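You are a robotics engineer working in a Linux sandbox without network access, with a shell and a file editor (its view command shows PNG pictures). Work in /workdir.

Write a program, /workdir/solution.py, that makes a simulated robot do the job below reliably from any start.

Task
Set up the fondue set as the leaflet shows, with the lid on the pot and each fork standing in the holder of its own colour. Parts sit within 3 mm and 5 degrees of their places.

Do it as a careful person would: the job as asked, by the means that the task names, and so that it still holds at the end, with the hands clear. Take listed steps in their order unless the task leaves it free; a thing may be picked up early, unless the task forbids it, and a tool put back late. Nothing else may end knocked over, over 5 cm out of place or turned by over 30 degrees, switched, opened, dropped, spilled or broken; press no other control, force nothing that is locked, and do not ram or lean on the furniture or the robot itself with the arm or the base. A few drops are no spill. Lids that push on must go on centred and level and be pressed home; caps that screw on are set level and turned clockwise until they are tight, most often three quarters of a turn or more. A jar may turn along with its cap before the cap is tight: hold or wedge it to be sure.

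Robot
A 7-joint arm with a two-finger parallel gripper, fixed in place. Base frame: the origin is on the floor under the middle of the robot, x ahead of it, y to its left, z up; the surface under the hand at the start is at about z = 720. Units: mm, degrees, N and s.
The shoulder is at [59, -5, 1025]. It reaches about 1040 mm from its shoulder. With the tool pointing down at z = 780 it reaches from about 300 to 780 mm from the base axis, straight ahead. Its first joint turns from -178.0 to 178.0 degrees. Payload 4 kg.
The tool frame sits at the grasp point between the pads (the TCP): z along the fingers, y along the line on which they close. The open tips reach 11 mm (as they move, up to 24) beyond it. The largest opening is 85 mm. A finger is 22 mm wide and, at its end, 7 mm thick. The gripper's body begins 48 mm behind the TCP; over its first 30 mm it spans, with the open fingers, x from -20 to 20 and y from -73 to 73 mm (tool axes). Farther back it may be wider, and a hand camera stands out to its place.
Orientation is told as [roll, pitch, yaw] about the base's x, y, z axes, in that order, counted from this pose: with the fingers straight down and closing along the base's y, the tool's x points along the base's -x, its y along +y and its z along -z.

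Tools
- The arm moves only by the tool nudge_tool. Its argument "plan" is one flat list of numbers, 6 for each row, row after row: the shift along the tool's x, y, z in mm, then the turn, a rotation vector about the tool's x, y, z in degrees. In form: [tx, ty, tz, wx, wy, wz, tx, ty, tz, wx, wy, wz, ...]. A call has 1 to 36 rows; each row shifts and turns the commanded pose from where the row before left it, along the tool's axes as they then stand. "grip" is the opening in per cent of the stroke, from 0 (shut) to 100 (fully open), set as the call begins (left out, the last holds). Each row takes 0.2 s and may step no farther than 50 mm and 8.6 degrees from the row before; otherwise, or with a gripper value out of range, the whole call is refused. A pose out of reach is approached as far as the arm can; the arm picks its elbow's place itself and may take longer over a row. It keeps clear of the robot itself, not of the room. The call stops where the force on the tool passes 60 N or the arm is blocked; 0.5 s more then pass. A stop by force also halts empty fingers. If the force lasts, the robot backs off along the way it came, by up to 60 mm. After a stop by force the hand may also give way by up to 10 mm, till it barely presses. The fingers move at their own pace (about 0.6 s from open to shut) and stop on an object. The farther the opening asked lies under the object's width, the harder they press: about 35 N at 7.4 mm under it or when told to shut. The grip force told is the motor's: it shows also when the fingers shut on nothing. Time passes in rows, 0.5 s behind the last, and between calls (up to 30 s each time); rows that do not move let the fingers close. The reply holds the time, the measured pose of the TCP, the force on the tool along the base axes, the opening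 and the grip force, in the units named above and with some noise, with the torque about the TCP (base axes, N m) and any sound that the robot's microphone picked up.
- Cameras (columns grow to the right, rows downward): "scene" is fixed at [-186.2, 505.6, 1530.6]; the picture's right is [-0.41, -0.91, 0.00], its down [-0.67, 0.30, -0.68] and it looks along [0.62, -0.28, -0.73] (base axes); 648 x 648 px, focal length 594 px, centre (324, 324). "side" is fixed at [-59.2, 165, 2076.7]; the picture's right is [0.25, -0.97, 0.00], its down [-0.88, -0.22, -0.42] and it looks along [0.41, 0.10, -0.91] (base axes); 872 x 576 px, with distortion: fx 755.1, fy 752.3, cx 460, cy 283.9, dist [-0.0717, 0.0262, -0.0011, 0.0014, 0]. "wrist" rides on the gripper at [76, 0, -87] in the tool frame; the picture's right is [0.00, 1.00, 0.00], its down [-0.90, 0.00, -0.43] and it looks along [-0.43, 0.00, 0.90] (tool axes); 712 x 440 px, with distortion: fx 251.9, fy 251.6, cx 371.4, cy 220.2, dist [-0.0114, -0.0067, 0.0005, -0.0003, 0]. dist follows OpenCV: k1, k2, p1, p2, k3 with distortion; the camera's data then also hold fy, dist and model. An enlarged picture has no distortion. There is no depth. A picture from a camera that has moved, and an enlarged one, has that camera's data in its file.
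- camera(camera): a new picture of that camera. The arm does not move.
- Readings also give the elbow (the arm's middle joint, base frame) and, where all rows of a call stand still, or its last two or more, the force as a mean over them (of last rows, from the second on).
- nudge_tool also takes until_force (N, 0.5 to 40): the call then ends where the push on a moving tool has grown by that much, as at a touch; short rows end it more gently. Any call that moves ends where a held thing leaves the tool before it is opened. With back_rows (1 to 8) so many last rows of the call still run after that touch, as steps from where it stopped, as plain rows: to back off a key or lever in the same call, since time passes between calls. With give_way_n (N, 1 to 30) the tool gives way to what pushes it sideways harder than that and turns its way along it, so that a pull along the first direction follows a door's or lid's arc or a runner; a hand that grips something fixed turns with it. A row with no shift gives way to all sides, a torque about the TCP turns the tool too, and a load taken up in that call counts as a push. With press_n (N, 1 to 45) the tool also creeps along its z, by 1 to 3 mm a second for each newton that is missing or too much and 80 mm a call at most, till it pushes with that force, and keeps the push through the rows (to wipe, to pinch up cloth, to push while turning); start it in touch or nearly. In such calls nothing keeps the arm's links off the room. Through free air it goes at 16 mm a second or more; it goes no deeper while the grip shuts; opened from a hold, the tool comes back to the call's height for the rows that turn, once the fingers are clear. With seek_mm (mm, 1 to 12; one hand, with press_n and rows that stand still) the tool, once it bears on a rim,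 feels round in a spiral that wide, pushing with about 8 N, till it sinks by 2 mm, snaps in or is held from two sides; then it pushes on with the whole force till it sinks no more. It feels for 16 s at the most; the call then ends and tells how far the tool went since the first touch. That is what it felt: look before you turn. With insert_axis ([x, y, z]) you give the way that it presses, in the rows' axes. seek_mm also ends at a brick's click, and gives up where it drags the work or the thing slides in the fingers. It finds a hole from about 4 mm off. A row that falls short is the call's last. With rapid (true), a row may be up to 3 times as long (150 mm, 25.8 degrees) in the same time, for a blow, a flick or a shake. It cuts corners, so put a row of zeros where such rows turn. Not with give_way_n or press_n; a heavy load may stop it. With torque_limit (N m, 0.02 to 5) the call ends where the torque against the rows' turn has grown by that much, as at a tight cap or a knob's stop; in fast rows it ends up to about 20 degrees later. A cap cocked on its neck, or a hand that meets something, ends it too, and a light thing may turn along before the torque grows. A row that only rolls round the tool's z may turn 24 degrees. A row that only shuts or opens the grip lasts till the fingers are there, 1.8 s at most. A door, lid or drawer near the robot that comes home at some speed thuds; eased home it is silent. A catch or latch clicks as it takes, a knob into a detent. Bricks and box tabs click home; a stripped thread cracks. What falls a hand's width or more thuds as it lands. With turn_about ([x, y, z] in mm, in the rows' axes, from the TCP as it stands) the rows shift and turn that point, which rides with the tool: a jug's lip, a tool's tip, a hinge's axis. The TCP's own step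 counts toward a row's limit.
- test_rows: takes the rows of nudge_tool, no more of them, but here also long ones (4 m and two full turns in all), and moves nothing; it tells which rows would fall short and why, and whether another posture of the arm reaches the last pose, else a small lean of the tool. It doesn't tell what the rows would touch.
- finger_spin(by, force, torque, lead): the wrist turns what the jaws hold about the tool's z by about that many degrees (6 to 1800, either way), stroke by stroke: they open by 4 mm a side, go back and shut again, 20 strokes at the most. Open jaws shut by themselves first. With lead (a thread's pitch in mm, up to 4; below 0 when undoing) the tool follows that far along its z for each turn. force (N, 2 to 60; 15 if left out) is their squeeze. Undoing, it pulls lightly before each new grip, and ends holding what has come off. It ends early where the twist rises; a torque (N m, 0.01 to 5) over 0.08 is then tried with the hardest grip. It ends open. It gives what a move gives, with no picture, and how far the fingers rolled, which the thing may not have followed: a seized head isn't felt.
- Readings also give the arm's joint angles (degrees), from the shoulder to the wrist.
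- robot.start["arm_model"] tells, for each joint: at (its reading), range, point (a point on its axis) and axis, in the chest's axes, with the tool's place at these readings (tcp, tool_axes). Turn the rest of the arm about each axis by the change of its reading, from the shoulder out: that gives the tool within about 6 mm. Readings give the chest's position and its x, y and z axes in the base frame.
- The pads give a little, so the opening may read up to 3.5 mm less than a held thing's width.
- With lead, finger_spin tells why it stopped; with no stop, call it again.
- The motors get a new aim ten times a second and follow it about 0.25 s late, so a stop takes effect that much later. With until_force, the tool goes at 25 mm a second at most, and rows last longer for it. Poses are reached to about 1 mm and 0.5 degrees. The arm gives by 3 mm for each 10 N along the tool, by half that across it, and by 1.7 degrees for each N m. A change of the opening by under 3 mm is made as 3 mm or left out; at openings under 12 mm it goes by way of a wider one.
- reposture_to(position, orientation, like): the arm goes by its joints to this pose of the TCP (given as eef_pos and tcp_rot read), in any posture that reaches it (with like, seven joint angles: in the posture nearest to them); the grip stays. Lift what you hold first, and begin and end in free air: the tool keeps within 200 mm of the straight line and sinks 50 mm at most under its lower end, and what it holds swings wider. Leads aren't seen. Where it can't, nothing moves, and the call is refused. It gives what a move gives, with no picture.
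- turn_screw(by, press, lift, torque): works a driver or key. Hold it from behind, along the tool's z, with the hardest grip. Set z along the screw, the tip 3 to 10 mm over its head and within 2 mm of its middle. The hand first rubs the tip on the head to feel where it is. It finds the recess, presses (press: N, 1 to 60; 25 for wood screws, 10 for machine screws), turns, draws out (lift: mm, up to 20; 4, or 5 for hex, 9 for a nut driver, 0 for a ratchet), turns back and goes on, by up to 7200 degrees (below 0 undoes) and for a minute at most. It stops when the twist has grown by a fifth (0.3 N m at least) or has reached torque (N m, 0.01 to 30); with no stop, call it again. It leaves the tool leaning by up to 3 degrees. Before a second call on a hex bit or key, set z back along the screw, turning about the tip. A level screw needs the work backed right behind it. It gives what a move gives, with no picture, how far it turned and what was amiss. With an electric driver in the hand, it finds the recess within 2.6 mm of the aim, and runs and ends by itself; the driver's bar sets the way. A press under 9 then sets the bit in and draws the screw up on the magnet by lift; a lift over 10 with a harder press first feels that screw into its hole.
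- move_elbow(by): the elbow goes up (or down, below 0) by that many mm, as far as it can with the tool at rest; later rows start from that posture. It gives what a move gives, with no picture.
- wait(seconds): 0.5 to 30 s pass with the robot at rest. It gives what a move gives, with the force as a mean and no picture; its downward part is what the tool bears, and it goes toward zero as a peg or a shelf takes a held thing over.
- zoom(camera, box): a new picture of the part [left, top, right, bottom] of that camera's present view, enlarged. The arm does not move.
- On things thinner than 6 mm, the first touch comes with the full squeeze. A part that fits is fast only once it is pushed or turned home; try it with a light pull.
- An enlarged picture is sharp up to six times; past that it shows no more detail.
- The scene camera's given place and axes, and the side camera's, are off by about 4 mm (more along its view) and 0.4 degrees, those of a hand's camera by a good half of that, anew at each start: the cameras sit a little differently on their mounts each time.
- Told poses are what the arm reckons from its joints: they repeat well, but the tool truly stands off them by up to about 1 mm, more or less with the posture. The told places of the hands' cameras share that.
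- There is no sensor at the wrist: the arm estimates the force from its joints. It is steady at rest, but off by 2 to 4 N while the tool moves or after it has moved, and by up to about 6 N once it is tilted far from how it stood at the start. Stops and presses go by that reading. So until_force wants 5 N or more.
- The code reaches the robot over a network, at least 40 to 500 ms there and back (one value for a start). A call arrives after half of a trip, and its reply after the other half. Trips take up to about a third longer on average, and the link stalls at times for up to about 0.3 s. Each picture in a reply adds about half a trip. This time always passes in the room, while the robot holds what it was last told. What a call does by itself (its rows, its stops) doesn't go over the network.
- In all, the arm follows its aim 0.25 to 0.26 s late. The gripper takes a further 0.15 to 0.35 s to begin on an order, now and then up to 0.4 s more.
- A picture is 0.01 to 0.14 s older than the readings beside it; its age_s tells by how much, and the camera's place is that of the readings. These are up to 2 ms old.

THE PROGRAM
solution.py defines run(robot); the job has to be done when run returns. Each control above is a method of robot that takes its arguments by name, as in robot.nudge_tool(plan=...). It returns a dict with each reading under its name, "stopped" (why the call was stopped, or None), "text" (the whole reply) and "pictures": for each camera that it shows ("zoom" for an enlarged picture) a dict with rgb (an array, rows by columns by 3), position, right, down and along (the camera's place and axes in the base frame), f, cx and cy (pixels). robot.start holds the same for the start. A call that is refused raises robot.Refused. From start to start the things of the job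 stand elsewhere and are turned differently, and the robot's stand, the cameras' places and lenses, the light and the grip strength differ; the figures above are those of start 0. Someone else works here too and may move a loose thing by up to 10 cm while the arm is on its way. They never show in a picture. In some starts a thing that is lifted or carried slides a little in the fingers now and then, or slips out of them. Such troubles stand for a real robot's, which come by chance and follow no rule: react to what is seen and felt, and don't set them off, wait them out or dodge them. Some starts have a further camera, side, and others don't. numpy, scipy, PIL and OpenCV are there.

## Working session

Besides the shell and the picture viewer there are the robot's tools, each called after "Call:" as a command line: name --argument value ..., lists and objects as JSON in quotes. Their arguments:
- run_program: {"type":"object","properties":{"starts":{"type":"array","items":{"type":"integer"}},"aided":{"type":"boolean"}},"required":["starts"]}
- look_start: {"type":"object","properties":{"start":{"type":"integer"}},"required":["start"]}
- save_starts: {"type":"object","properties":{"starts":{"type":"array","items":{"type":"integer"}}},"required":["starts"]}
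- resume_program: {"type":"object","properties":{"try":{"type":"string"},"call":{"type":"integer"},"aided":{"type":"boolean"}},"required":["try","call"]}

Start 0 reads:
clock: 0.0
eef_pos: [523.3, 145.8, 1089.3]
tcp_rot: [0.0, 0.0, 0.0]
ft_force: [0.0, 0.0, 0.0]
wrist_torque: [0.0, 0.0, 0.0]
grip_width: 85.0
grasp_force: 0.1
joint angles: [-5.9, 29.4, -42.4, 66.7, 19.4, 90.6, 147.6]
elbow: [261.0, -27.9, 1393.1]
chest position: [0.1, -0.1, 1024.7]
chest axes: [[1.0, 0.0, 0.0], [0.0, 1.0, 0.0], [0.0, 0.0, 1.0]]
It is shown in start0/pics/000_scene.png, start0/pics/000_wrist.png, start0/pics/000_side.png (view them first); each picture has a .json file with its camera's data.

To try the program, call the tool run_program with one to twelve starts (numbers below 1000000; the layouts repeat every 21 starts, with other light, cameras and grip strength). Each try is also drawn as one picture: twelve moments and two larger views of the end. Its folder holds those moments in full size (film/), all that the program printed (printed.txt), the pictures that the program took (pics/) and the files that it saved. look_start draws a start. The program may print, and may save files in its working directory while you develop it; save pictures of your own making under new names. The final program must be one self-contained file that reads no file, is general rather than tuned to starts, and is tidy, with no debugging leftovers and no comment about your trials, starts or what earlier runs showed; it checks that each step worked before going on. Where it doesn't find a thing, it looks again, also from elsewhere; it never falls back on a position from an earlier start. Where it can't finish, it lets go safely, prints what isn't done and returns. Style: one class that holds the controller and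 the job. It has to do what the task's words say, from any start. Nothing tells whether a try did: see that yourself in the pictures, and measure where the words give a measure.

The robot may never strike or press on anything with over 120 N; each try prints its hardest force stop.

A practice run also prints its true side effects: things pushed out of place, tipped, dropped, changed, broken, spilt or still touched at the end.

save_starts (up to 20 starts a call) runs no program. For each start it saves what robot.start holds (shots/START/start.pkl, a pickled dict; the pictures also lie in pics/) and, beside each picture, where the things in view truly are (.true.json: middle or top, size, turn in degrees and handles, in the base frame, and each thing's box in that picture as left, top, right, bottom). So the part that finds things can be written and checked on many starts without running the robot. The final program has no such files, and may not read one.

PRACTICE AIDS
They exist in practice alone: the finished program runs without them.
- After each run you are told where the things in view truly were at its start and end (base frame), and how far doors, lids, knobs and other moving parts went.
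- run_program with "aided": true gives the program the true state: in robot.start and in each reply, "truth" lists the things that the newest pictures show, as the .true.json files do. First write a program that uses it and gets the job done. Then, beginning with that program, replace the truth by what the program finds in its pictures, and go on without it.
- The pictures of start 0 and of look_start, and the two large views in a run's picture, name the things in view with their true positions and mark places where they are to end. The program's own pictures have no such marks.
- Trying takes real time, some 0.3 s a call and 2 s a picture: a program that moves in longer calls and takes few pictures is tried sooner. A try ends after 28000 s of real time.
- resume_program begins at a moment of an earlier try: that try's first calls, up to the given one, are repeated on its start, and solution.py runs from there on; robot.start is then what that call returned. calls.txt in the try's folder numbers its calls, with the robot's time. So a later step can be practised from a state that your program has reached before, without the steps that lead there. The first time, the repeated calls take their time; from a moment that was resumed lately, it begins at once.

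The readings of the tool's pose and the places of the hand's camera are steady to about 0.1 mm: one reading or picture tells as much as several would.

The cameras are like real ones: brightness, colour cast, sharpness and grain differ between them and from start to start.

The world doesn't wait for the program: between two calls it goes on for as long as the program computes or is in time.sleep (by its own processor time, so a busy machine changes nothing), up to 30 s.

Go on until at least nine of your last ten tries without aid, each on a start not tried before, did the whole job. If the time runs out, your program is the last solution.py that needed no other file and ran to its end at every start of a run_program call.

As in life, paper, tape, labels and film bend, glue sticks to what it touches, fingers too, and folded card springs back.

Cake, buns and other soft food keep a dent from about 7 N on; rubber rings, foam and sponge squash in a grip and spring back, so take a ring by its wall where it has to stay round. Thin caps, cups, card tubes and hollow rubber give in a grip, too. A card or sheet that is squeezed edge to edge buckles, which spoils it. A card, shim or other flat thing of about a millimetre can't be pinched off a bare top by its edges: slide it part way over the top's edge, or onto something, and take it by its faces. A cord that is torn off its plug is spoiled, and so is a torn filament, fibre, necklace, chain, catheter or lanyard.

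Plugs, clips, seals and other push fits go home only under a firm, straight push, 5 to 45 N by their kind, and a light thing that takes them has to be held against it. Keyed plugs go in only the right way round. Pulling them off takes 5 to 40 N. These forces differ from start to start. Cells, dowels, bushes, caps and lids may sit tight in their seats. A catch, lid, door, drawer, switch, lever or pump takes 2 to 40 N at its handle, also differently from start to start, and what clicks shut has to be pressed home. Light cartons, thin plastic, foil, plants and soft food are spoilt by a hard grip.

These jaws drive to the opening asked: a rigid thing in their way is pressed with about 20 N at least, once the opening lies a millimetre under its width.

```bash
cd /workdir; ls -laR . | head -50; cat start0/pics/*.json; nproc; python3 -V
```

```text
.:
total 16
drwxr-xr-x  4 agent agent 4096 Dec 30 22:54 .
drwxr-xr-x 22 root  root  4096 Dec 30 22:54 ..
drwxr-xr-x  2 agent agent 4096 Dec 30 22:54 pics
drwxr-xr-x  3 agent agent 4096 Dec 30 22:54 start0

./pics:
total 8
drwxr-xr-x 2 agent agent 4096 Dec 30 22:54 .
drwxr-xr-x 4 agent agent 4096 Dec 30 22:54 ..

./start0:
total 12
drwxr-xr-x 3 agent agent 4096 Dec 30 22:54 .
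drwxr-xr-x 4 agent agent 4096 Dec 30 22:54 ..
drwxr-xr-x 2 agent agent 4096 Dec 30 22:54 pics

./start0/pics:
total 1780
drwxr-xr-x 2 agent agent   4096 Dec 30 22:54 .
drwxr-xr-x 3 agent agent   4096 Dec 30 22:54 ..
-rw-r--r-- 1 agent agent    198 Jan  1  1970 000_scene.json
-rw-r--r-- 1 agent agent 725201 Jan  1  1970 000_scene.png
-rw-r--r-- 1 agent agent    275 Jan  1  1970 000_side.json
-rw-r--r-- 1 agent agent 666327 Jan  1  1970 000_side.png
-rw-r--r-- 1 agent agent    271 Jan  1  1970 000_wrist.json
-rw-r--r-- 1 agent agent 401717 Jan  1  1970 000_wrist.png
{"position": [-186.2, 505.6, 1530.6], "right": [-0.4114, -0.9114, 0.0], "down": [-0.6683, 0.3017, -0.6799], "along": [0.6197, -0.2797, -0.7333], "f": 593.8, "cx": 324.0, "cy": 324.0, "age_s": 0.104}{"position": [-59.2, 165.0, 2076.7], "right": [0.2454, -0.9694, 0.0], "down": [-0.8792, -0.2226, -0.4213], "along": [0.4084, 0.1034, -0.9069], "f": 755.1, "cx": 460.0, "cy": 283.9, "fy": 752.3, "dist": [-0.0717, 0.0262, -0.0011, 0.0014, 0], "model": "radial", "age_s": 0.073}{"position": [446.5, 145.8, 1176.6], "right": [0.0009, 1.0, 0.0014], "down": [0.9023, -0.0015, 0.431], "along": [0.431, 0.0008, -0.9023], "f": 251.9, "cx": 371.4, "cy": 220.2, "fy": 251.6, "dist": [-0.0114, -0.0067, 0.0005, -0.0003, 0], "model": "radial", "age_s": 0.048}2
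Python 3.13.15
```

View /workdir/start0/pics/000_scene.png

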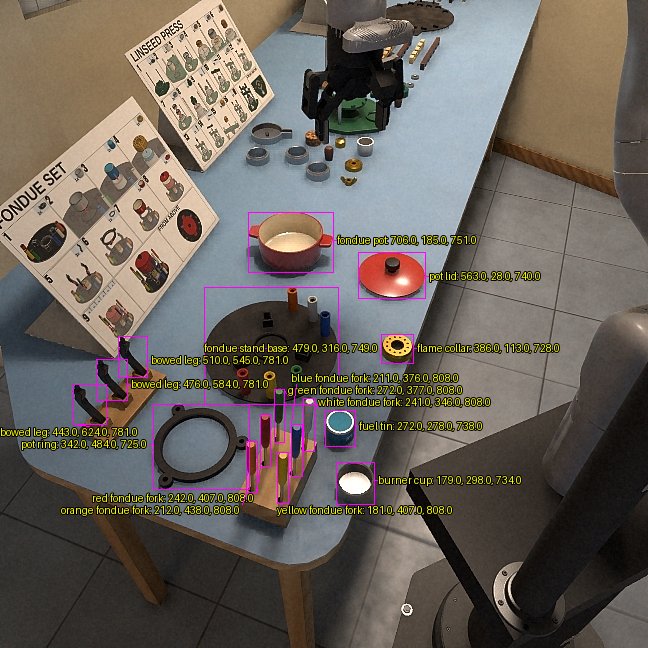

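View /workdir/start0/pics/000_wrist.png

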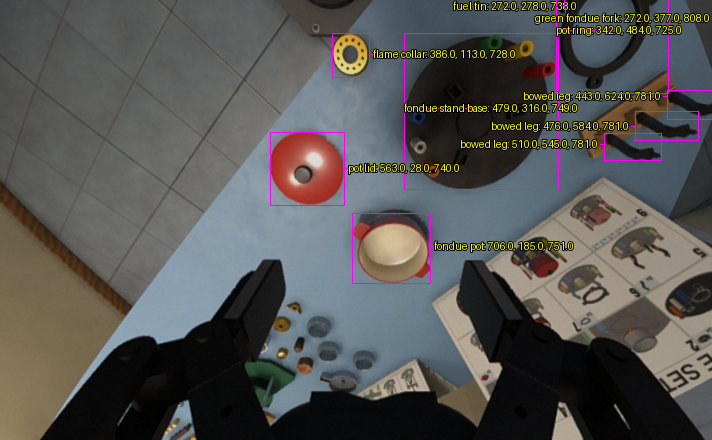

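View /workdir/start0/pics/000_side.png

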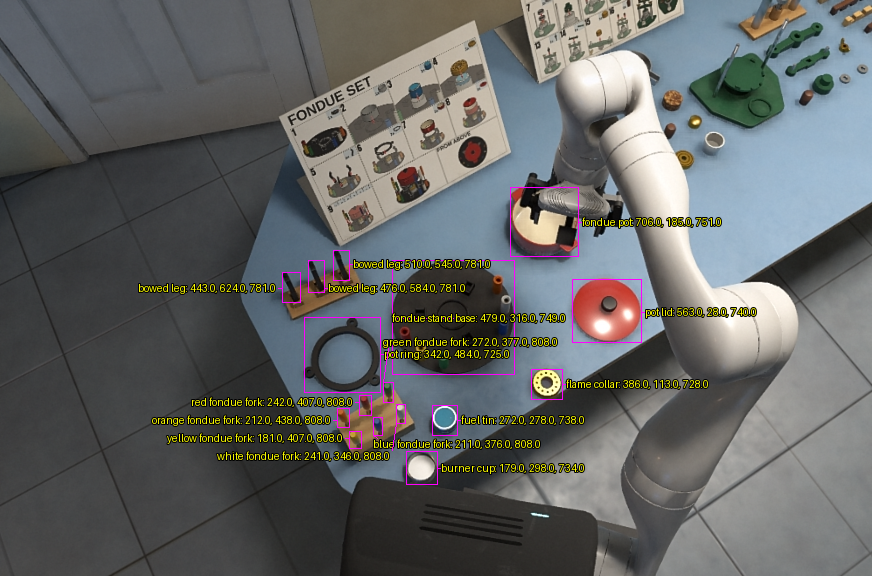

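Call:
save_starts --starts '[0,1,2,3,4,5,6,7,8,9,10,11,12,13,14,15,16,17,18,19]'

```text
shots/0: start.pkl, pics/000_scene.true.json, pics/000_wrist.true.json, pics/000_side.true.json
shots/1: start.pkl, pics/000_scene.true.json, pics/000_wrist.true.json, pics/000_side.true.json
shots/2: start.pkl, pics/000_scene.true.json, pics/000_wrist.true.json, pics/000_side.true.json
shots/3: start.pkl, pics/000_scene.true.json, pics/000_wrist.true.json, pics/000_side.true.json
shots/4: start.pkl, pics/000_scene.true.json, pics/000_wrist.true.json, pics/000_side.true.json
shots/5: start.pkl, pics/000_scene.true.json, pics/000_wrist.true.json, pics/000_side.true.json
shots/6: start.pkl, pics/000_scene.true.json, pics/000_wrist.true.json, pics/000_side.true.json
shots/7: start.pkl, pics/000_scene.true.json, pics/000_wrist.true.json, pics/000_side.true.json
shots/8: start.pkl, pics/000_scene.true.json, pics/000_wrist.true.json, pics/000_side.true.json
shots/9: start.pkl, pics/000_scene.true.json, pics/000_wrist.true.json, pics/000_side.true.json
shots/10: start.pkl, pics/000_scene.true.json, pics/000_wrist.true.json, pics/000_side.true.json
shots/11: start.pkl, pics/000_scene.true.json, pics/000_wrist.true.json, pics/000_side.true.json
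shots/12: start.pkl, pics/000_scene.true.json, pics/000_wrist.true.json, pics/000_side.true.json
shots/13: start.pkl, pics/000_scene.true.json, pics/000_wrist.true.json, pics/000_side.true.json
shots/14: start.pkl, pics/000_scene.true.json, pics/000_wrist.true.json, pics/000_side.true.json
shots/15: start.pkl, pics/000_scene.true.json, pics/000_wrist.true.json, pics/000_side.true.json
shots/16: start.pkl, pics/000_scene.true.json, pics/000_wrist.true.json, pics/000_side.true.json
shots/17: start.pkl, pics/000_scene.true.json, pics/000_wrist.true.json, pics/000_side.true.json
shots/18: start.pkl, pics/000_scene.true.json, pics/000_wrist.true.json, pics/000_side.true.json
shots/19: start.pkl, pics/000_scene.true.json, pics/000_wrist.true.json, pics/000_side.true.json
```

Call:
look_start --start 1

```text
clock: 0.0
eef_pos: [390.3, 243.0, 1111.8]
tcp_rot: [0.0, 0.0, -0.1]
ft_force: [0.0, 0.0, 0.0]
wrist_torque: [0.0, 0.0, 0.0]
grip_width: 85.1
grasp_force: 0.0
joint angles: [31.7, 13.4, -5.9, 79.1, 1.4, 87.6, 142.4]
elbow: [145.0, 45.8, 1434.1]
chest position: [0.2, -0.0, 1024.8]
chest axes: [[1.0, 0.0, 0.0], [0.0, 1.0, 0.0], [0.0, 0.0, 1.0]]
pictures: runs/002_start1/pics/000_scene.png, runs/002_start1/pics/000_wrist.png, runs/002_start1/pics/000_side.png
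```

```bash
cd /workdir; ls shots/0 shots/0/pics; cat shots/0/pics/000_scene.true.json; python3 -c "
import pickle
s=pickle.load(open('shots/0/start.pkl','rb'))
for k,v in s.items():
    if k=='pictures':
        for c,p in v.items(): print(c,{a:(b if a!='rgb' else b.shape) for a,b in p.items()})
    else: print(k,v)
"; pip list 2>/dev/null
```

```text
shots/0:
pics
start.pkl

shots/0/pics:
000_scene.json
000_scene.png
000_scene.true.json
000_side.json
000_side.png
000_side.true.json
000_wrist.json
000_wrist.png
000_wrist.true.json
{"time_s": 0.0, "things": [{"name": "fondue stand base", "centre": [479.0, 316.0, 749.0], "size": [236.0, 236.0, 59.0], "yaw": -45.0, "tilt": 0, "foot_top_z": [720.0, 779.0], "box": [204, 287, 338, 404]}, {"name": "burner cup", "centre": [179.0, 298.0, 734.0], "size": [54.0, 54.0, 28.0], "yaw": -131.0, "tilt": 0, "foot_top_z": [720.0, 748.0], "box": [336, 462, 374, 504]}, {"name": "fuel tin", "centre": [272.0, 278.0, 738.0], "size": [45.0, 45.0, 36.0], "yaw": -45.0, "tilt": 0, "foot_top_z": [720.0, 756.0], "box": [325, 410, 355, 446]}, {"name": "flame collar", "centre": [386.0, 113.0, 728.0], "size": [53.0, 53.0, 17.0], "yaw": 76.0, "tilt": 0, "foot_top_z": [720.0, 737.0], "box": [381, 334, 413, 363]}, {"name": "bowed leg", "centre": [443.0, 624.0, 781.0], "size": [34.0, 10.0, 98.0], "yaw": 40.0, "tilt": 4, "foot_top_z": [731.0, 831.0], "box": [73, 384, 106, 424]}, {"name": "bowed leg", "centre": [476.0, 584.0, 781.0], "size": [34.0, 10.0, 98.0], "yaw": 40.0, "tilt": 4, "foot_top_z": [731.0, 831.0], "box": [96, 359, 127, 400]}, {"name": "bowed leg", "centre": [510.0, 545.0, 781.0], "size": [34.0, 10.0, 98.0], "yaw": 40.0, "tilt": 4, "foot_top_z": [731.0, 831.0], "box": [118, 336, 147, 377]}, {"name": "pot ring", "centre": [342.0, 484.0, 725.0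], "size": [144.0, 146.0, 10.0], "yaw": -23.0, "tilt": 0, "foot_top_z": [720.0, 730.0], "box": [153, 404, 249, 489]}, {"name": "fondue pot", "centre": [706.0, 185.0, 751.0], "size": [172.0, 132.0, 62.0], "yaw": 53.0, "tilt": 0, "foot_top_z": [720.0, 782.0], "box": [248, 212, 333, 272]}, {"name": "pot lid", "centre": [563.0, 28.0, 740.0], "size": [132.0, 132.0, 40.0], "yaw": -28.0, "tilt": 0, "foot_top_z": [720.0, 760.0], "box": [358, 252, 425, 298]}, {"name": "red fondue fork", "centre": [242.0, 407.0, 808.0], "size": [13.0, 13.0, 165.0], "yaw": -45.0, "tilt": 4, "foot_top_z": [726.0, 891.0], "box": [260, 414, 270, 466]}, {"name": "yellow fondue fork", "centre": [181.0, 407.0, 808.0], "size": [13.0, 13.0, 165.0], "yaw": -45.0, "tilt": 4, "foot_top_z": [726.0, 891.0], "box": [277, 452, 288, 503]}, {"name": "green fondue fork", "centre": [272.0, 377.0, 808.0], "size": [13.0, 13.0, 165.0], "yaw": -45.0, "tilt": 5, "foot_top_z": [726.0, 891.0], "box": [274, 389, 284, 442]}, {"name": "blue fondue fork", "centre": [211.0, 376.0, 808.0], "size": [13.0, 13.0, 165.0], "yaw": -45.0, "tilt": 4, "foot_top_z": [726.0, 891.0], "box": [291, 424, 302, 476]}, {"name": "white fondue fork", "centre": [241.0, 346.0, 808.0], "size": [13.0, 13.0, 165.0], "yaw": -45.0, "tilt": 4, "foot_top_z": [726.0, 891.0], "box": [303, 398, 314, 451]}, {"name": "orange fondue fork", "centre": [212.0, 438.0, 808.0], "size": [13.0, 13.0, 165.0], "yaw": -45.0, "tilt": 5, "foot_top_z": [726.0, 891.0], "box": [246, 441, 257, 492]}]}stopped None
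text clock: 0.0
eef_pos: [523.3, 145.8, 1089.3]
tcp_rot: [0.0, 0.0, 0.0]
ft_force: [0.0, 0.0, 0.0]
wrist_torque: [0.0, 0.0, 0.0]
grip_width: 85.0
grasp_force: 0.1
joint angles: [-5.9, 29.4, -42.4, 66.7, 19.4, 90.6, 147.6]
elbow: [261.0, -27.9, 1393.1]
chest position: [0.1, -0.1, 1024.7]
chest axes: [[1.0, 0.0, 0.0], [0.0, 1.0, 0.0], [0.0, 0.0, 1.0]]
clock 0.0
eef_pos [523.3, 145.8, 1089.3]
tcp_rot [0.0, 0.0, 0.0]
ft_force [0.0, 0.0, 0.0]
wrist_torque [0.0, 0.0, 0.0]
grip_width 85.0
grasp_force 0.1
joint angles [-5.9, 29.4, -42.4, 66.7, 19.4, 90.6, 147.6]
elbow [261.0, -27.9, 1393.1]
chest position [0.1, -0.1, 1024.7]
chest axes [[1.0, 0.0, 0.0], [0.0, 1.0, 0.0], [0.0, 0.0, 1.0]]
scene {'position': array([-186.2,  505.6, 1530.6]), 'right': array([-0.4114, -0.9114,  0.    ]), 'down': array([-0.6683,  0.3017, -0.6799]), 'along': array([ 0.6197, -0.2797, -0.7333]), 'f': 593.8, 'cx': 324.0, 'cy': 324.0, 'age_s': 0.104, 'rgb': (648, 648, 3)}
wrist {'position': array([ 446.5,  145.8, 1176.6]), 'right': array([9.0e-04, 1.0e+00, 1.4e-03]), 'down': array([ 0.9023, -0.0015,  0.431 ]), 'along': array([ 4.310e-01,  8.000e-04, -9.023e-01]), 'f': 251.9, 'cx': 371.4, 'cy': 220.2, 'fy': 251.6, 'dist': array([-0.0114, -0.0067,  0.0005, -0.0003,  0.    ]), 'model': 'radial', 'age_s': 0.048, 'rgb': (440, 712, 3)}
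side {'position': array([ -59.2,  165. , 2076.7]), 'right': array([ 0.2454, -0.9694,  0.    ]), 'down': array([-0.8792, -0.2226, -0.4213]), 'along': array([ 0.4084,  0.1034, -0.9069]), 'f': 755.1, 'cx': 460.0, 'cy': 283.9, 'fy': 752.3, 'dist': array([-0.0717,  0.0262, -0.0011,  0.0014,  0.    ]), 'model': 'radial', 'age_s': 0.073, 'rgb': (576, 872, 3)}
arm_model {'at': [-5.94, 29.44, -42.44, 66.75, 19.36, 90.57, 147.6], 'range': [[-175.0, 175.0], [-126.0, 126.0], [-175.0, 175.0], [2.0, 145.0], [-175.0, 175.0], [-117.0, 117.0], [-175.0, 175.0]], 'point': [[60.0, 0.0, -128.4], [59.4, -5.3, 0.0], [161.6, -22.4, 183.2], [261.2, -28.0, 368.5], [434.0, 88.6, 372.9], [523.4, 145.5, 374.0], [523.4, 145.7, 206.5]], 'axis': [[0.0, 0.0, 1.0], [0.1035, 0.9946, 0.0], [-0.4889, 0.0509, -0.8709], [-0.5081, 0.7949, 0.3317], [-0.8445, -0.5354, -0.0106], [-0.5354, 0.8446, 0.0002], [-0.0004, -0.0005, 1.0]], 'slides': [False, False, False, False, False, False, False], 'tcp': [523.4, 145.8, 64.5], 'tool_axes': [[-1.0, 0.0004, -0.0004], [0.0004, 1.0, 0.0005], [0.0004, 0.0005, -1.0]]}
```

View /workdir/runs/002_start1/pics/000_scene.png

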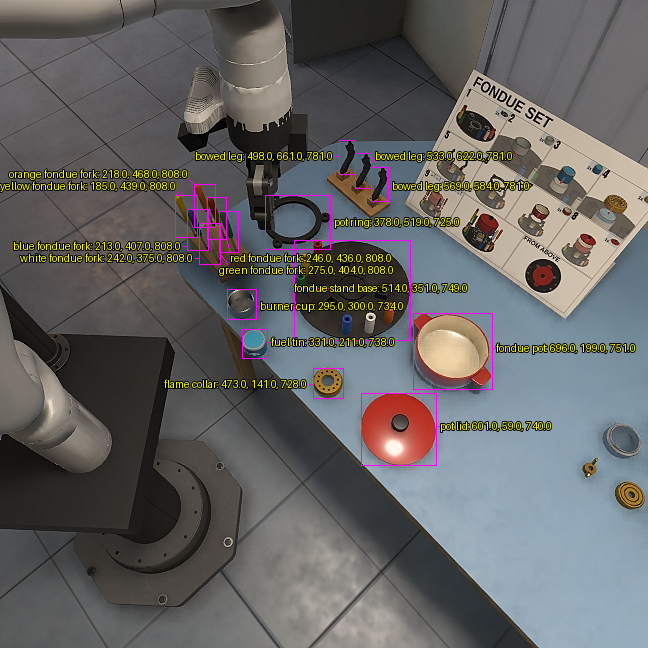

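```bash
cd /workdir; mkdir -p v; cat > ov.py <<'E'
import pickle, json, numpy as np, cv2
ims=[]
for i in range(20):
    s=pickle.load(open(f'shots/{i}/start.pkl','rb'))
    P=s['pictures']
    print(i,s['eef_pos'],s['tcp_rot'],s['joint angles'],s['chest position'],{c:(P[c]['rgb'].shape,np.round(P[c]['position']).tolist(),P[c]['f']) for c in P})
    ims.append(P)
for k in range(0,20,6):
    t=[]
    for P in ims[k:k+6]:
        im=P['scene']['rgb']; h,w=im.shape[:2]; sc=640/max(h,w)
        im=cv2.resize(im,None,fx=sc,fy=sc); c=np.zeros((640,640,3),np.uint8); c[:im.shape[0],:im.shape[1]]=im; t.append(c)
    while len(t)<6: t.append(np.zeros((640,640,3),np.uint8))
    cv2.imwrite(f'v/ov{k}.png',np.vstack([np.hstack(t[:3]),np.hstack(t[3:])])[...,::-1])
for i in range(20):
    T={}
    import glob
    best=max((json.load(open(f))['things'] for f in glob.glob(f'shots/{i}/pics/*.true.json')),key=len)
    print(i,len(best),' | '.join(f"{t['name'].replace('fondue ','')[:8]} {int(t['centre'][0])},{int(t['centre'][1])},{int(t['centre'][2])} y{int(t['yaw'])}" for t in best if 'fork' not in t['name'] or 'red' in t['name']))
E
python3 ov.py
```

```text
0 [523.3, 145.8, 1089.3] [0.0, 0.0, 0.0] [-5.9, 29.4, -42.4, 66.7, 19.4, 90.6, 147.6] [0.1, -0.1, 1024.7] {'scene': ((648, 648, 3), [-186.0, 506.0, 1531.0], 593.8), 'wrist': ((440, 712, 3), [446.0, 146.0, 1177.0], 251.9), 'side': ((576, 872, 3), [-59.0, 165.0, 2077.0], 755.1)}
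1 [390.3, 243.0, 1111.8] [0.0, 0.0, -0.1] [31.7, 13.4, -5.9, 79.1, 1.4, 87.6, 142.4] [0.2, -0.0, 1024.8] {'scene': ((648, 648, 3), [480.0, -250.0, 1660.0], 541.2), 'wrist': ((440, 712, 3), [314.0, 244.0, 1200.0], 251.9), 'side': ((576, 872, 3), [808.0, 381.0, 2128.0], 658.7)}
2 [198.4, 376.3, 1093.9] [0.2, 0.0, -0.1] [69.5, 12.0, -0.1, 84.0, 0.0, 83.8, 110.3] [0.0, 0.2, 1024.7] {'scene': ((648, 648, 3), [599.0, -527.0, 1509.0], 582.8), 'wrist': ((440, 712, 3), [124.0, 375.0, 1181.0], 251.9), 'side': ((576, 872, 3), [212.0, -84.0, 1757.0], 604.8)}
3 [333.8, 256.5, 1090.8] [0.0, 0.0, 0.0] [37.4, 8.9, -6.6, 88.5, 1.0, 82.6, 135.9] [0.1, 0.1, 1024.6] {'scene': ((648, 648, 3), [-139.0, 643.0, 1524.0], 661.7), 'wrist': ((440, 712, 3), [260.0, 256.0, 1178.0], 251.9), 'side': ((576, 872, 3), [476.0, 409.0, 1835.0], 572.0)}
4 [277.9, 366.3, 1085.9] [0.1, 0.0, 0.0] [58.3, 15.7, -1.0, 80.7, 0.2, 83.6, 120.7] [0.0, 0.1, 1024.9] {'scene': ((648, 648, 3), [688.0, -478.0, 1407.0], 553.7), 'wrist': ((440, 712, 3), [203.0, 368.0, 1174.0], 251.9), 'side': ((576, 872, 3), [559.0, 58.0, 1813.0], 547.6)}
5 [459.7, 28.9, 1017.0] [0.0, 0.0, -0.4] [130.3, -41.6, 88.1, 96.9, 41.6, 86.1, 133.4] [0.1, 0.1, 1024.8] {'scene': ((648, 648, 3), [-114.0, 490.0, 1504.0], 596.2), 'wrist': ((440, 712, 3), [384.0, 31.0, 1105.0], 251.9), 'side': ((576, 872, 3), [266.0, -59.0, 1787.0], 651.2)}
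6 [474.3, 5.4, 1081.3] [0.0, -0.1, -0.1] [-44.5, 31.1, -76.5, 82.1, 30.2, 89.9, 150.1] [0.1, -0.1, 1024.7] {'scene': ((648, 648, 3), [-221.0, 288.0, 1524.0], 773.7), 'wrist': ((440, 712, 3), [400.0, 5.0, 1169.0], 251.9), 'side': ((576, 872, 3), [156.0, 19.0, 2128.0], 755.1)}
7 [419.3, 103.3, 1112.1] [0.0, -0.1, 0.0] [-36.2, 22.2, -76.2, 84.0, 21.6, 90.4, 141.2] [0.2, -0.1, 1024.8] {'scene': ((648, 648, 3), [-229.0, 427.0, 1512.0], 601.4), 'wrist': ((440, 712, 3), [345.0, 103.0, 1199.0], 251.9), 'side': ((576, 872, 3), [-16.0, 379.0, 2085.0], 755.1)}
8 [335.9, 313.6, 1091.0] [-0.1, 0.0, 0.0] [46.5, 14.6, -2.7, 81.2, 0.7, 84.3, 130.8] [0.0, 0.1, 1024.7] {'scene': ((648, 648, 3), [998.0, -344.0, 1477.0], 581.3), 'wrist': ((440, 712, 3), [260.0, 312.0, 1178.0], 251.9), 'side': ((576, 872, 3), [403.0, -170.0, 1756.0], 591.8)}
9 [425.2, 176.2, 1083.9] [0.0, -0.1, 0.0] [2.3, 15.4, -31.3, 83.9, 8.0, 82.9, 146.4] [-0.1, -0.1, 1024.8] {'scene': ((648, 648, 3), [-567.0, 755.0, 1571.0], 890.2), 'wrist': ((440, 712, 3), [349.0, 175.0, 1171.0], 251.9), 'side': ((576, 872, 3), [156.0, 262.0, 1819.0], 556.4)}
10 [335.3, 270.6, 1029.1] [0.0, 0.0, 0.0] [38.5, 12.3, -7.2, 95.9, 1.6, 71.9, 134.0] [-0.1, -0.1, 1025.0] {'scene': ((648, 648, 3), [888.0, -775.0, 1697.0], 825.1), 'wrist': ((440, 712, 3), [260.0, 272.0, 1116.0], 251.9), 'side': ((576, 872, 3), [604.0, -135.0, 1773.0], 585.8)}
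11 [447.5, 83.6, 1046.8] [0.0, 0.0, 0.0] [-30.9, 22.8, -61.5, 90.5, 20.3, 78.8, 147.3] [-0.0, 0.1, 1024.7] {'scene': ((648, 648, 3), [-99.0, 378.0, 1516.0], 635.2), 'wrist': ((440, 712, 3), [371.0, 83.0, 1134.0], 251.9), 'side': ((576, 872, 3), [402.0, -163.0, 2148.0], 755.1)}
12 [336.6, 313.3, 1010.8] [0.1, 0.0, 0.0] [48.2, 16.9, -0.3, 93.0, 0.1, 70.0, 131.5] [0.1, -0.1, 1024.9] {'scene': ((648, 648, 3), [444.0, -386.0, 1638.0], 549.3), 'wrist': ((440, 712, 3), [259.0, 314.0, 1099.0], 251.9), 'side': ((576, 872, 3), [245.0, -84.0, 2128.0], 755.1)}
13 [29.8, 458.9, 1018.4] [0.0, 0.0, 0.0] [92.6, 22.0, -1.4, 84.0, 0.5, 73.9, 85.9] [-0.1, 0.1, 1024.6] {'scene': ((648, 648, 3), [475.0, -270.0, 1672.0], 577.8), 'wrist': ((440, 712, 3), [-46.0, 461.0, 1106.0], 251.9), 'side': ((576, 872, 3), [124.0, 406.0, 1809.0], 674.6)}
14 [462.8, 254.3, 1066.3] [0.1, -0.1, 0.0] [19.9, 24.3, -19.6, 73.3, 8.0, 83.6, 141.3] [0.0, -0.2, 1024.8] {'scene': ((648, 648, 3), [-199.0, 428.0, 1593.0], 651.3), 'wrist': ((440, 712, 3), [386.0, 254.0, 1154.0], 251.9), 'side': ((576, 872, 3), [314.0, 461.0, 2164.0], 755.1)}
15 [448.0, 105.7, 1073.7] [0.0, -0.1, -0.1] [141.5, -39.0, 84.9, 88.6, 39.0, 94.2, 125.3] [-0.0, 0.0, 1024.9] {'scene': ((648, 648, 3), [1306.0, -463.0, 1573.0], 747.9), 'wrist': ((440, 712, 3), [371.0, 105.0, 1161.0], 251.9), 'side': ((576, 872, 3), [92.0, 83.0, 1793.0], 615.0)}
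16 [458.5, -21.6, 1030.3] [0.1, 0.1, 0.0] [125.3, -50.7, 76.5, 95.2, 49.1, 97.1, 132.1] [-0.1, -0.2, 1024.7] {'scene': ((648, 648, 3), [-161.0, 363.0, 1552.0], 592.6), 'wrist': ((440, 712, 3), [383.0, -23.0, 1118.0], 251.9), 'side': ((576, 872, 3), [441.0, 37.0, 1842.0], 540.9)}
17 [540.8, -46.7, 1020.7] [0.0, 0.0, 0.0] [22.0, 29.0, 45.4, 80.1, -20.5, 79.3, -156.4] [-0.2, 0.0, 1024.7] {'scene': ((648, 648, 3), [64.0, 478.0, 1618.0], 656.7), 'wrist': ((440, 712, 3), [467.0, -46.0, 1108.0], 251.9), 'side': ((576, 872, 3), [450.0, 56.0, 1811.0], 579.1)}
18 [463.1, 194.1, 1052.6] [0.0, 0.0, 0.0] [1.8, 23.2, -36.0, 80.8, 13.6, 80.4, 142.1] [0.0, 0.0, 1024.8] {'scene': ((648, 648, 3), [-560.0, 413.0, 1598.0], 890.2), 'wrist': ((440, 712, 3), [386.0, 194.0, 1140.0], 251.9), 'side': ((576, 872, 3), [559.0, 76.0, 1825.0], 562.8)}
19 [487.3, -49.8, 1052.8] [0.1, 0.0, 0.0] [-142.4, -43.2, -86.4, 83.5, -43.5, 97.2, -129.5] [-0.0, 0.0, 1024.7] {'scene': ((648, 648, 3), [835.0, -290.0, 1658.0], 577.1), 'wrist': ((440, 712, 3), [412.0, -49.0, 1140.0], 251.9), 'side': ((576, 872, 3), [606.0, 513.0, 1757.0], 543.4)}
0 16 stand ba 479,316,749 y-45 | burner c 179,298,734 y-131 | fuel tin 272,278,738 y-45 | flame co 386,113,728 y76 | bowed le 443,624,781 y40 | bowed le 476,584,781 y40 | bowed le 510,545,781 y40 | pot ring 342,484,725 y-23 | pot 706,185,751 y53 | pot lid 563,28,740 y-28 | red fork 242,407,808 y-45
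1 16 stand ba 514,351,749 y-45 | burner c 295,300,734 y89 | fuel tin 331,211,738 y-9 | flame co 473,141,728 y-23 | bowed le 498,661,781 y43 | bowed le 533,622,781 y43 | bowed le 569,584,781 y43 | pot ring 378,519,725 y-23 | pot 696,199,751 y-48 | pot lid 601,59,740 y-53 | red fork 246,436,808 y-49
2 16 stand ba 534,248,749 y-43 | burner c 357,165,734 y-132 | fuel tin 420,117,738 y-38 | flame co 450,40,728 y-139 | bowed le 491,570,781 y43 | bowed le 527,532,781 y43 | bowed le 563,494,781 y43 | pot ring 397,458,725 y-47 | pot 798,126,751 y-37 | pot lid 686,-20,740 y-64 | red fork 288,337,808 y-43
3 16 stand ba 479,316,749 y-45 | burner c 277,271,734 y41 | fuel tin 347,201,738 y-62 | flame co 423,109,728 y-172 | bowed le 475,590,781 y39 | bowed le 507,550,781 y39 | bowed le 540,509,781 y39 | pot ring 342,484,725 y-23 | pot 746,219,751 y172 | pot lid 609,45,740 y94 | red fork 245,398,808 y-54
4 16 stand ba 534,342,749 y-46 | burner c 310,299,734 y-54 | fuel tin 396,210,738 y-13 | flame co 474,166,728 y-42 | bowed le 501,658,781 y42 | bowed le 536,619,781 y42 | bowed le 571,581,781 y42 | pot ring 378,519,725 y-23 | pot 773,173,751 y-143 | pot lid 590,56,740 y-14 | red fork 256,462,808 y-44
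5 16 stand ba 546,202,749 y-45 | burner c 366,140,734 y-49 | fuel tin 406,84,738 y48 | flame co 470,4,728 y-74 | bowed le 439,551,781 y55 | bowed le 482,522,781 y55 | bowed le 525,493,781 y55 | pot ring 375,387,725 y-20 | pot 761,91,751 y-51 | pot lid 640,-96,740 y155 | red fork 260,291,808 y-26
6 16 stand ba 471,225,749 y-42 | burner c 265,183,734 y-67 | fuel tin 346,108,738 y-20 | flame co 419,33,728 y-46 | bowed le 413,568,781 y42 | bowed le 447,529,781 y42 | bowed le 482,490,781 y42 | pot ring 342,413,725 y-23 | pot 703,118,751 y121 | pot lid 573,-21,740 y-56 | red fork 254,338,808 y-45
7 16 stand ba 479,316,749 y-45 | burner c 289,244,734 y-52 | fuel tin 376,135,738 y142 | flame co 436,83,728 y-126 | bowed le 454,616,781 y50 | bowed le 494,583,781 y50 | bowed le 534,550,781 y50 | pot ring 344,486,725 y-28 | pot 720,216,751 y-64 | pot lid 569,119,740 y-46 | red fork 234,403,808 y-52
8 16 stand ba 514,281,749 y-45 | burner c 309,237,734 y-43 | fuel tin 383,158,738 y-165 | flame co 473,68,728 y-71 | bowed le 472,595,781 y47 | bowed le 510,559,781 y47 | bowed le 548,523,781 y47 | pot ring 378,448,725 y-23 | pot 811,166,751 y124 | pot lid 706,-20,740 y172 | red fork 248,355,808 y-28
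9 16 stand ba 488,374,749 y-45 | burner c 243,278,734 y26 | fuel tin 356,252,738 y-80 | flame co 414,197,728 y-61 | bowed le 374,683,781 y50 | bowed le 415,650,781 y50 | bowed le 455,617,781 y50 | pot ring 305,530,725 y-20 | pot 771,196,751 y-122 | pot lid 553,125,740 y-47 | red fork 218,444,808 y-45
10 16 stand ba 587,205,749 y-47 | burner c 355,152,734 y-160 | fuel tin 437,81,738 y177 | flame co 694,344,728 y78 | bowed le 539,528,781 y41 | bowed le 573,489,781 y41 | bowed le 608,450,781 y41 | pot ring 448,385,725 y-19 | pot 810,64,751 y177 | pot lid 647,-54,740 y38 | red fork 360,303,808 y-45
11 16 stand ba 585,210,749 y-45 | burner c 404,148,734 y41 | fuel tin 313,186,738 y128 | flame co 509,40,728 y-45 | bowed le 557,502,781 y53 | bowed le 599,470,781 y53 | bowed le 640,439,781 y53 | pot ring 448,377,725 y-23 | pot 861,93,751 y-172 | pot lid 681,-93,740 y-2 | red fork 351,300,808 y-38
12 16 stand ba 566,233,749 y-45 | burner c 344,203,734 y133 | fuel tin 415,140,738 y-67 | flame co 496,51,728 y57 | bowed le 553,534,781 y41 | bowed le 587,495,781 y41 | bowed le 621,456,781 y41 | pot ring 408,423,725 y-25 | pot 791,132,751 y-119 | pot lid 656,-33,740 y111 | red fork 314,340,808 y-48
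13 16 stand ba 508,378,749 y-46 | burner c 212,375,734 y-145 | fuel tin 324,330,738 y-69 | flame co 445,193,728 y-72 | bowed le 435,697,781 y42 | bowed le 470,658,781 y42 | bowed le 505,620,781 y42 | pot ring 335,566,725 y-47 | pot 762,207,751 y7 | pot lid 551,105,740 y47 | red fork 254,480,808 y-45
14 16 stand ba 474,285,749 y-42 | burner c 241,249,734 y166 | fuel tin 285,181,738 y-47 | flame co 365,100,728 y-49 | bowed le 386,605,781 y40 | bowed le 419,566,781 y40 | bowed le 453,526,781 y40 | pot ring 305,458,725 y-25 | pot 711,147,751 y122 | pot lid 532,40,740 y-128 | red fork 201,383,808 y-47
15 16 stand ba 452,271,749 y-46 | burner c 234,225,734 y-51 | fuel tin 310,179,738 y-56 | flame co 372,115,728 y50 | bowed le 408,590,781 y47 | bowed le 446,555,781 y47 | bowed le 484,519,781 y47 | pot ring 320,452,725 y55 | pot 654,100,751 y35 | pot lid 479,-22,740 y-59 | red fork 203,361,808 y-47
16 16 stand ba 479,245,749 y-45 | burner c 212,213,734 y-33 | fuel tin 290,177,738 y21 | flame co 496,22,728 y-18 | bowed le 444,571,781 y42 | bowed le 479,532,781 y42 | bowed le 513,494,781 y42 | pot ring 342,413,725 y-23 | pot 790,67,751 y-19 | pot lid 607,-59,740 y-35 | red fork 254,338,808 y-45
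17 16 stand ba 549,245,749 y-45 | burner c 360,202,734 y36 | fuel tin 435,98,738 y-37 | flame co 524,39,728 y131 | bowed le 524,537,781 y40 | bowed le 557,497,781 y40 | bowed le 591,458,781 y40 | pot ring 415,411,725 y-28 | pot 829,79,751 y-48 | pot lid 656,-13,740 y41 | red fork 285,335,808 y-38
18 16 stand ba 527,241,749 y-48 | burner c 309,211,734 y-154 | fuel tin 362,144,738 y-38 | flame co 397,64,728 y-45 | bowed le 438,575,781 y39 | bowed le 470,534,781 y39 | bowed le 503,494,781 y39 | pot ring 362,426,725 y-142 | pot 757,60,751 y152 | pot lid 578,-39,740 y0 | red fork 242,334,808 y-49
19 16 stand ba 549,245,749 y-45 | burner c 316,204,734 y137 | fuel tin 412,120,738 y32 | flame co 500,46,728 y-43 | bowed le 511,546,781 y48 | bowed le 550,511,781 y48 | bowed le 588,477,781 y48 | pot ring 413,413,725 y-23 | pot 819,85,751 y-19 | pot lid 656,-48,740 y-178 | red fork 324,338,808 y-45
```

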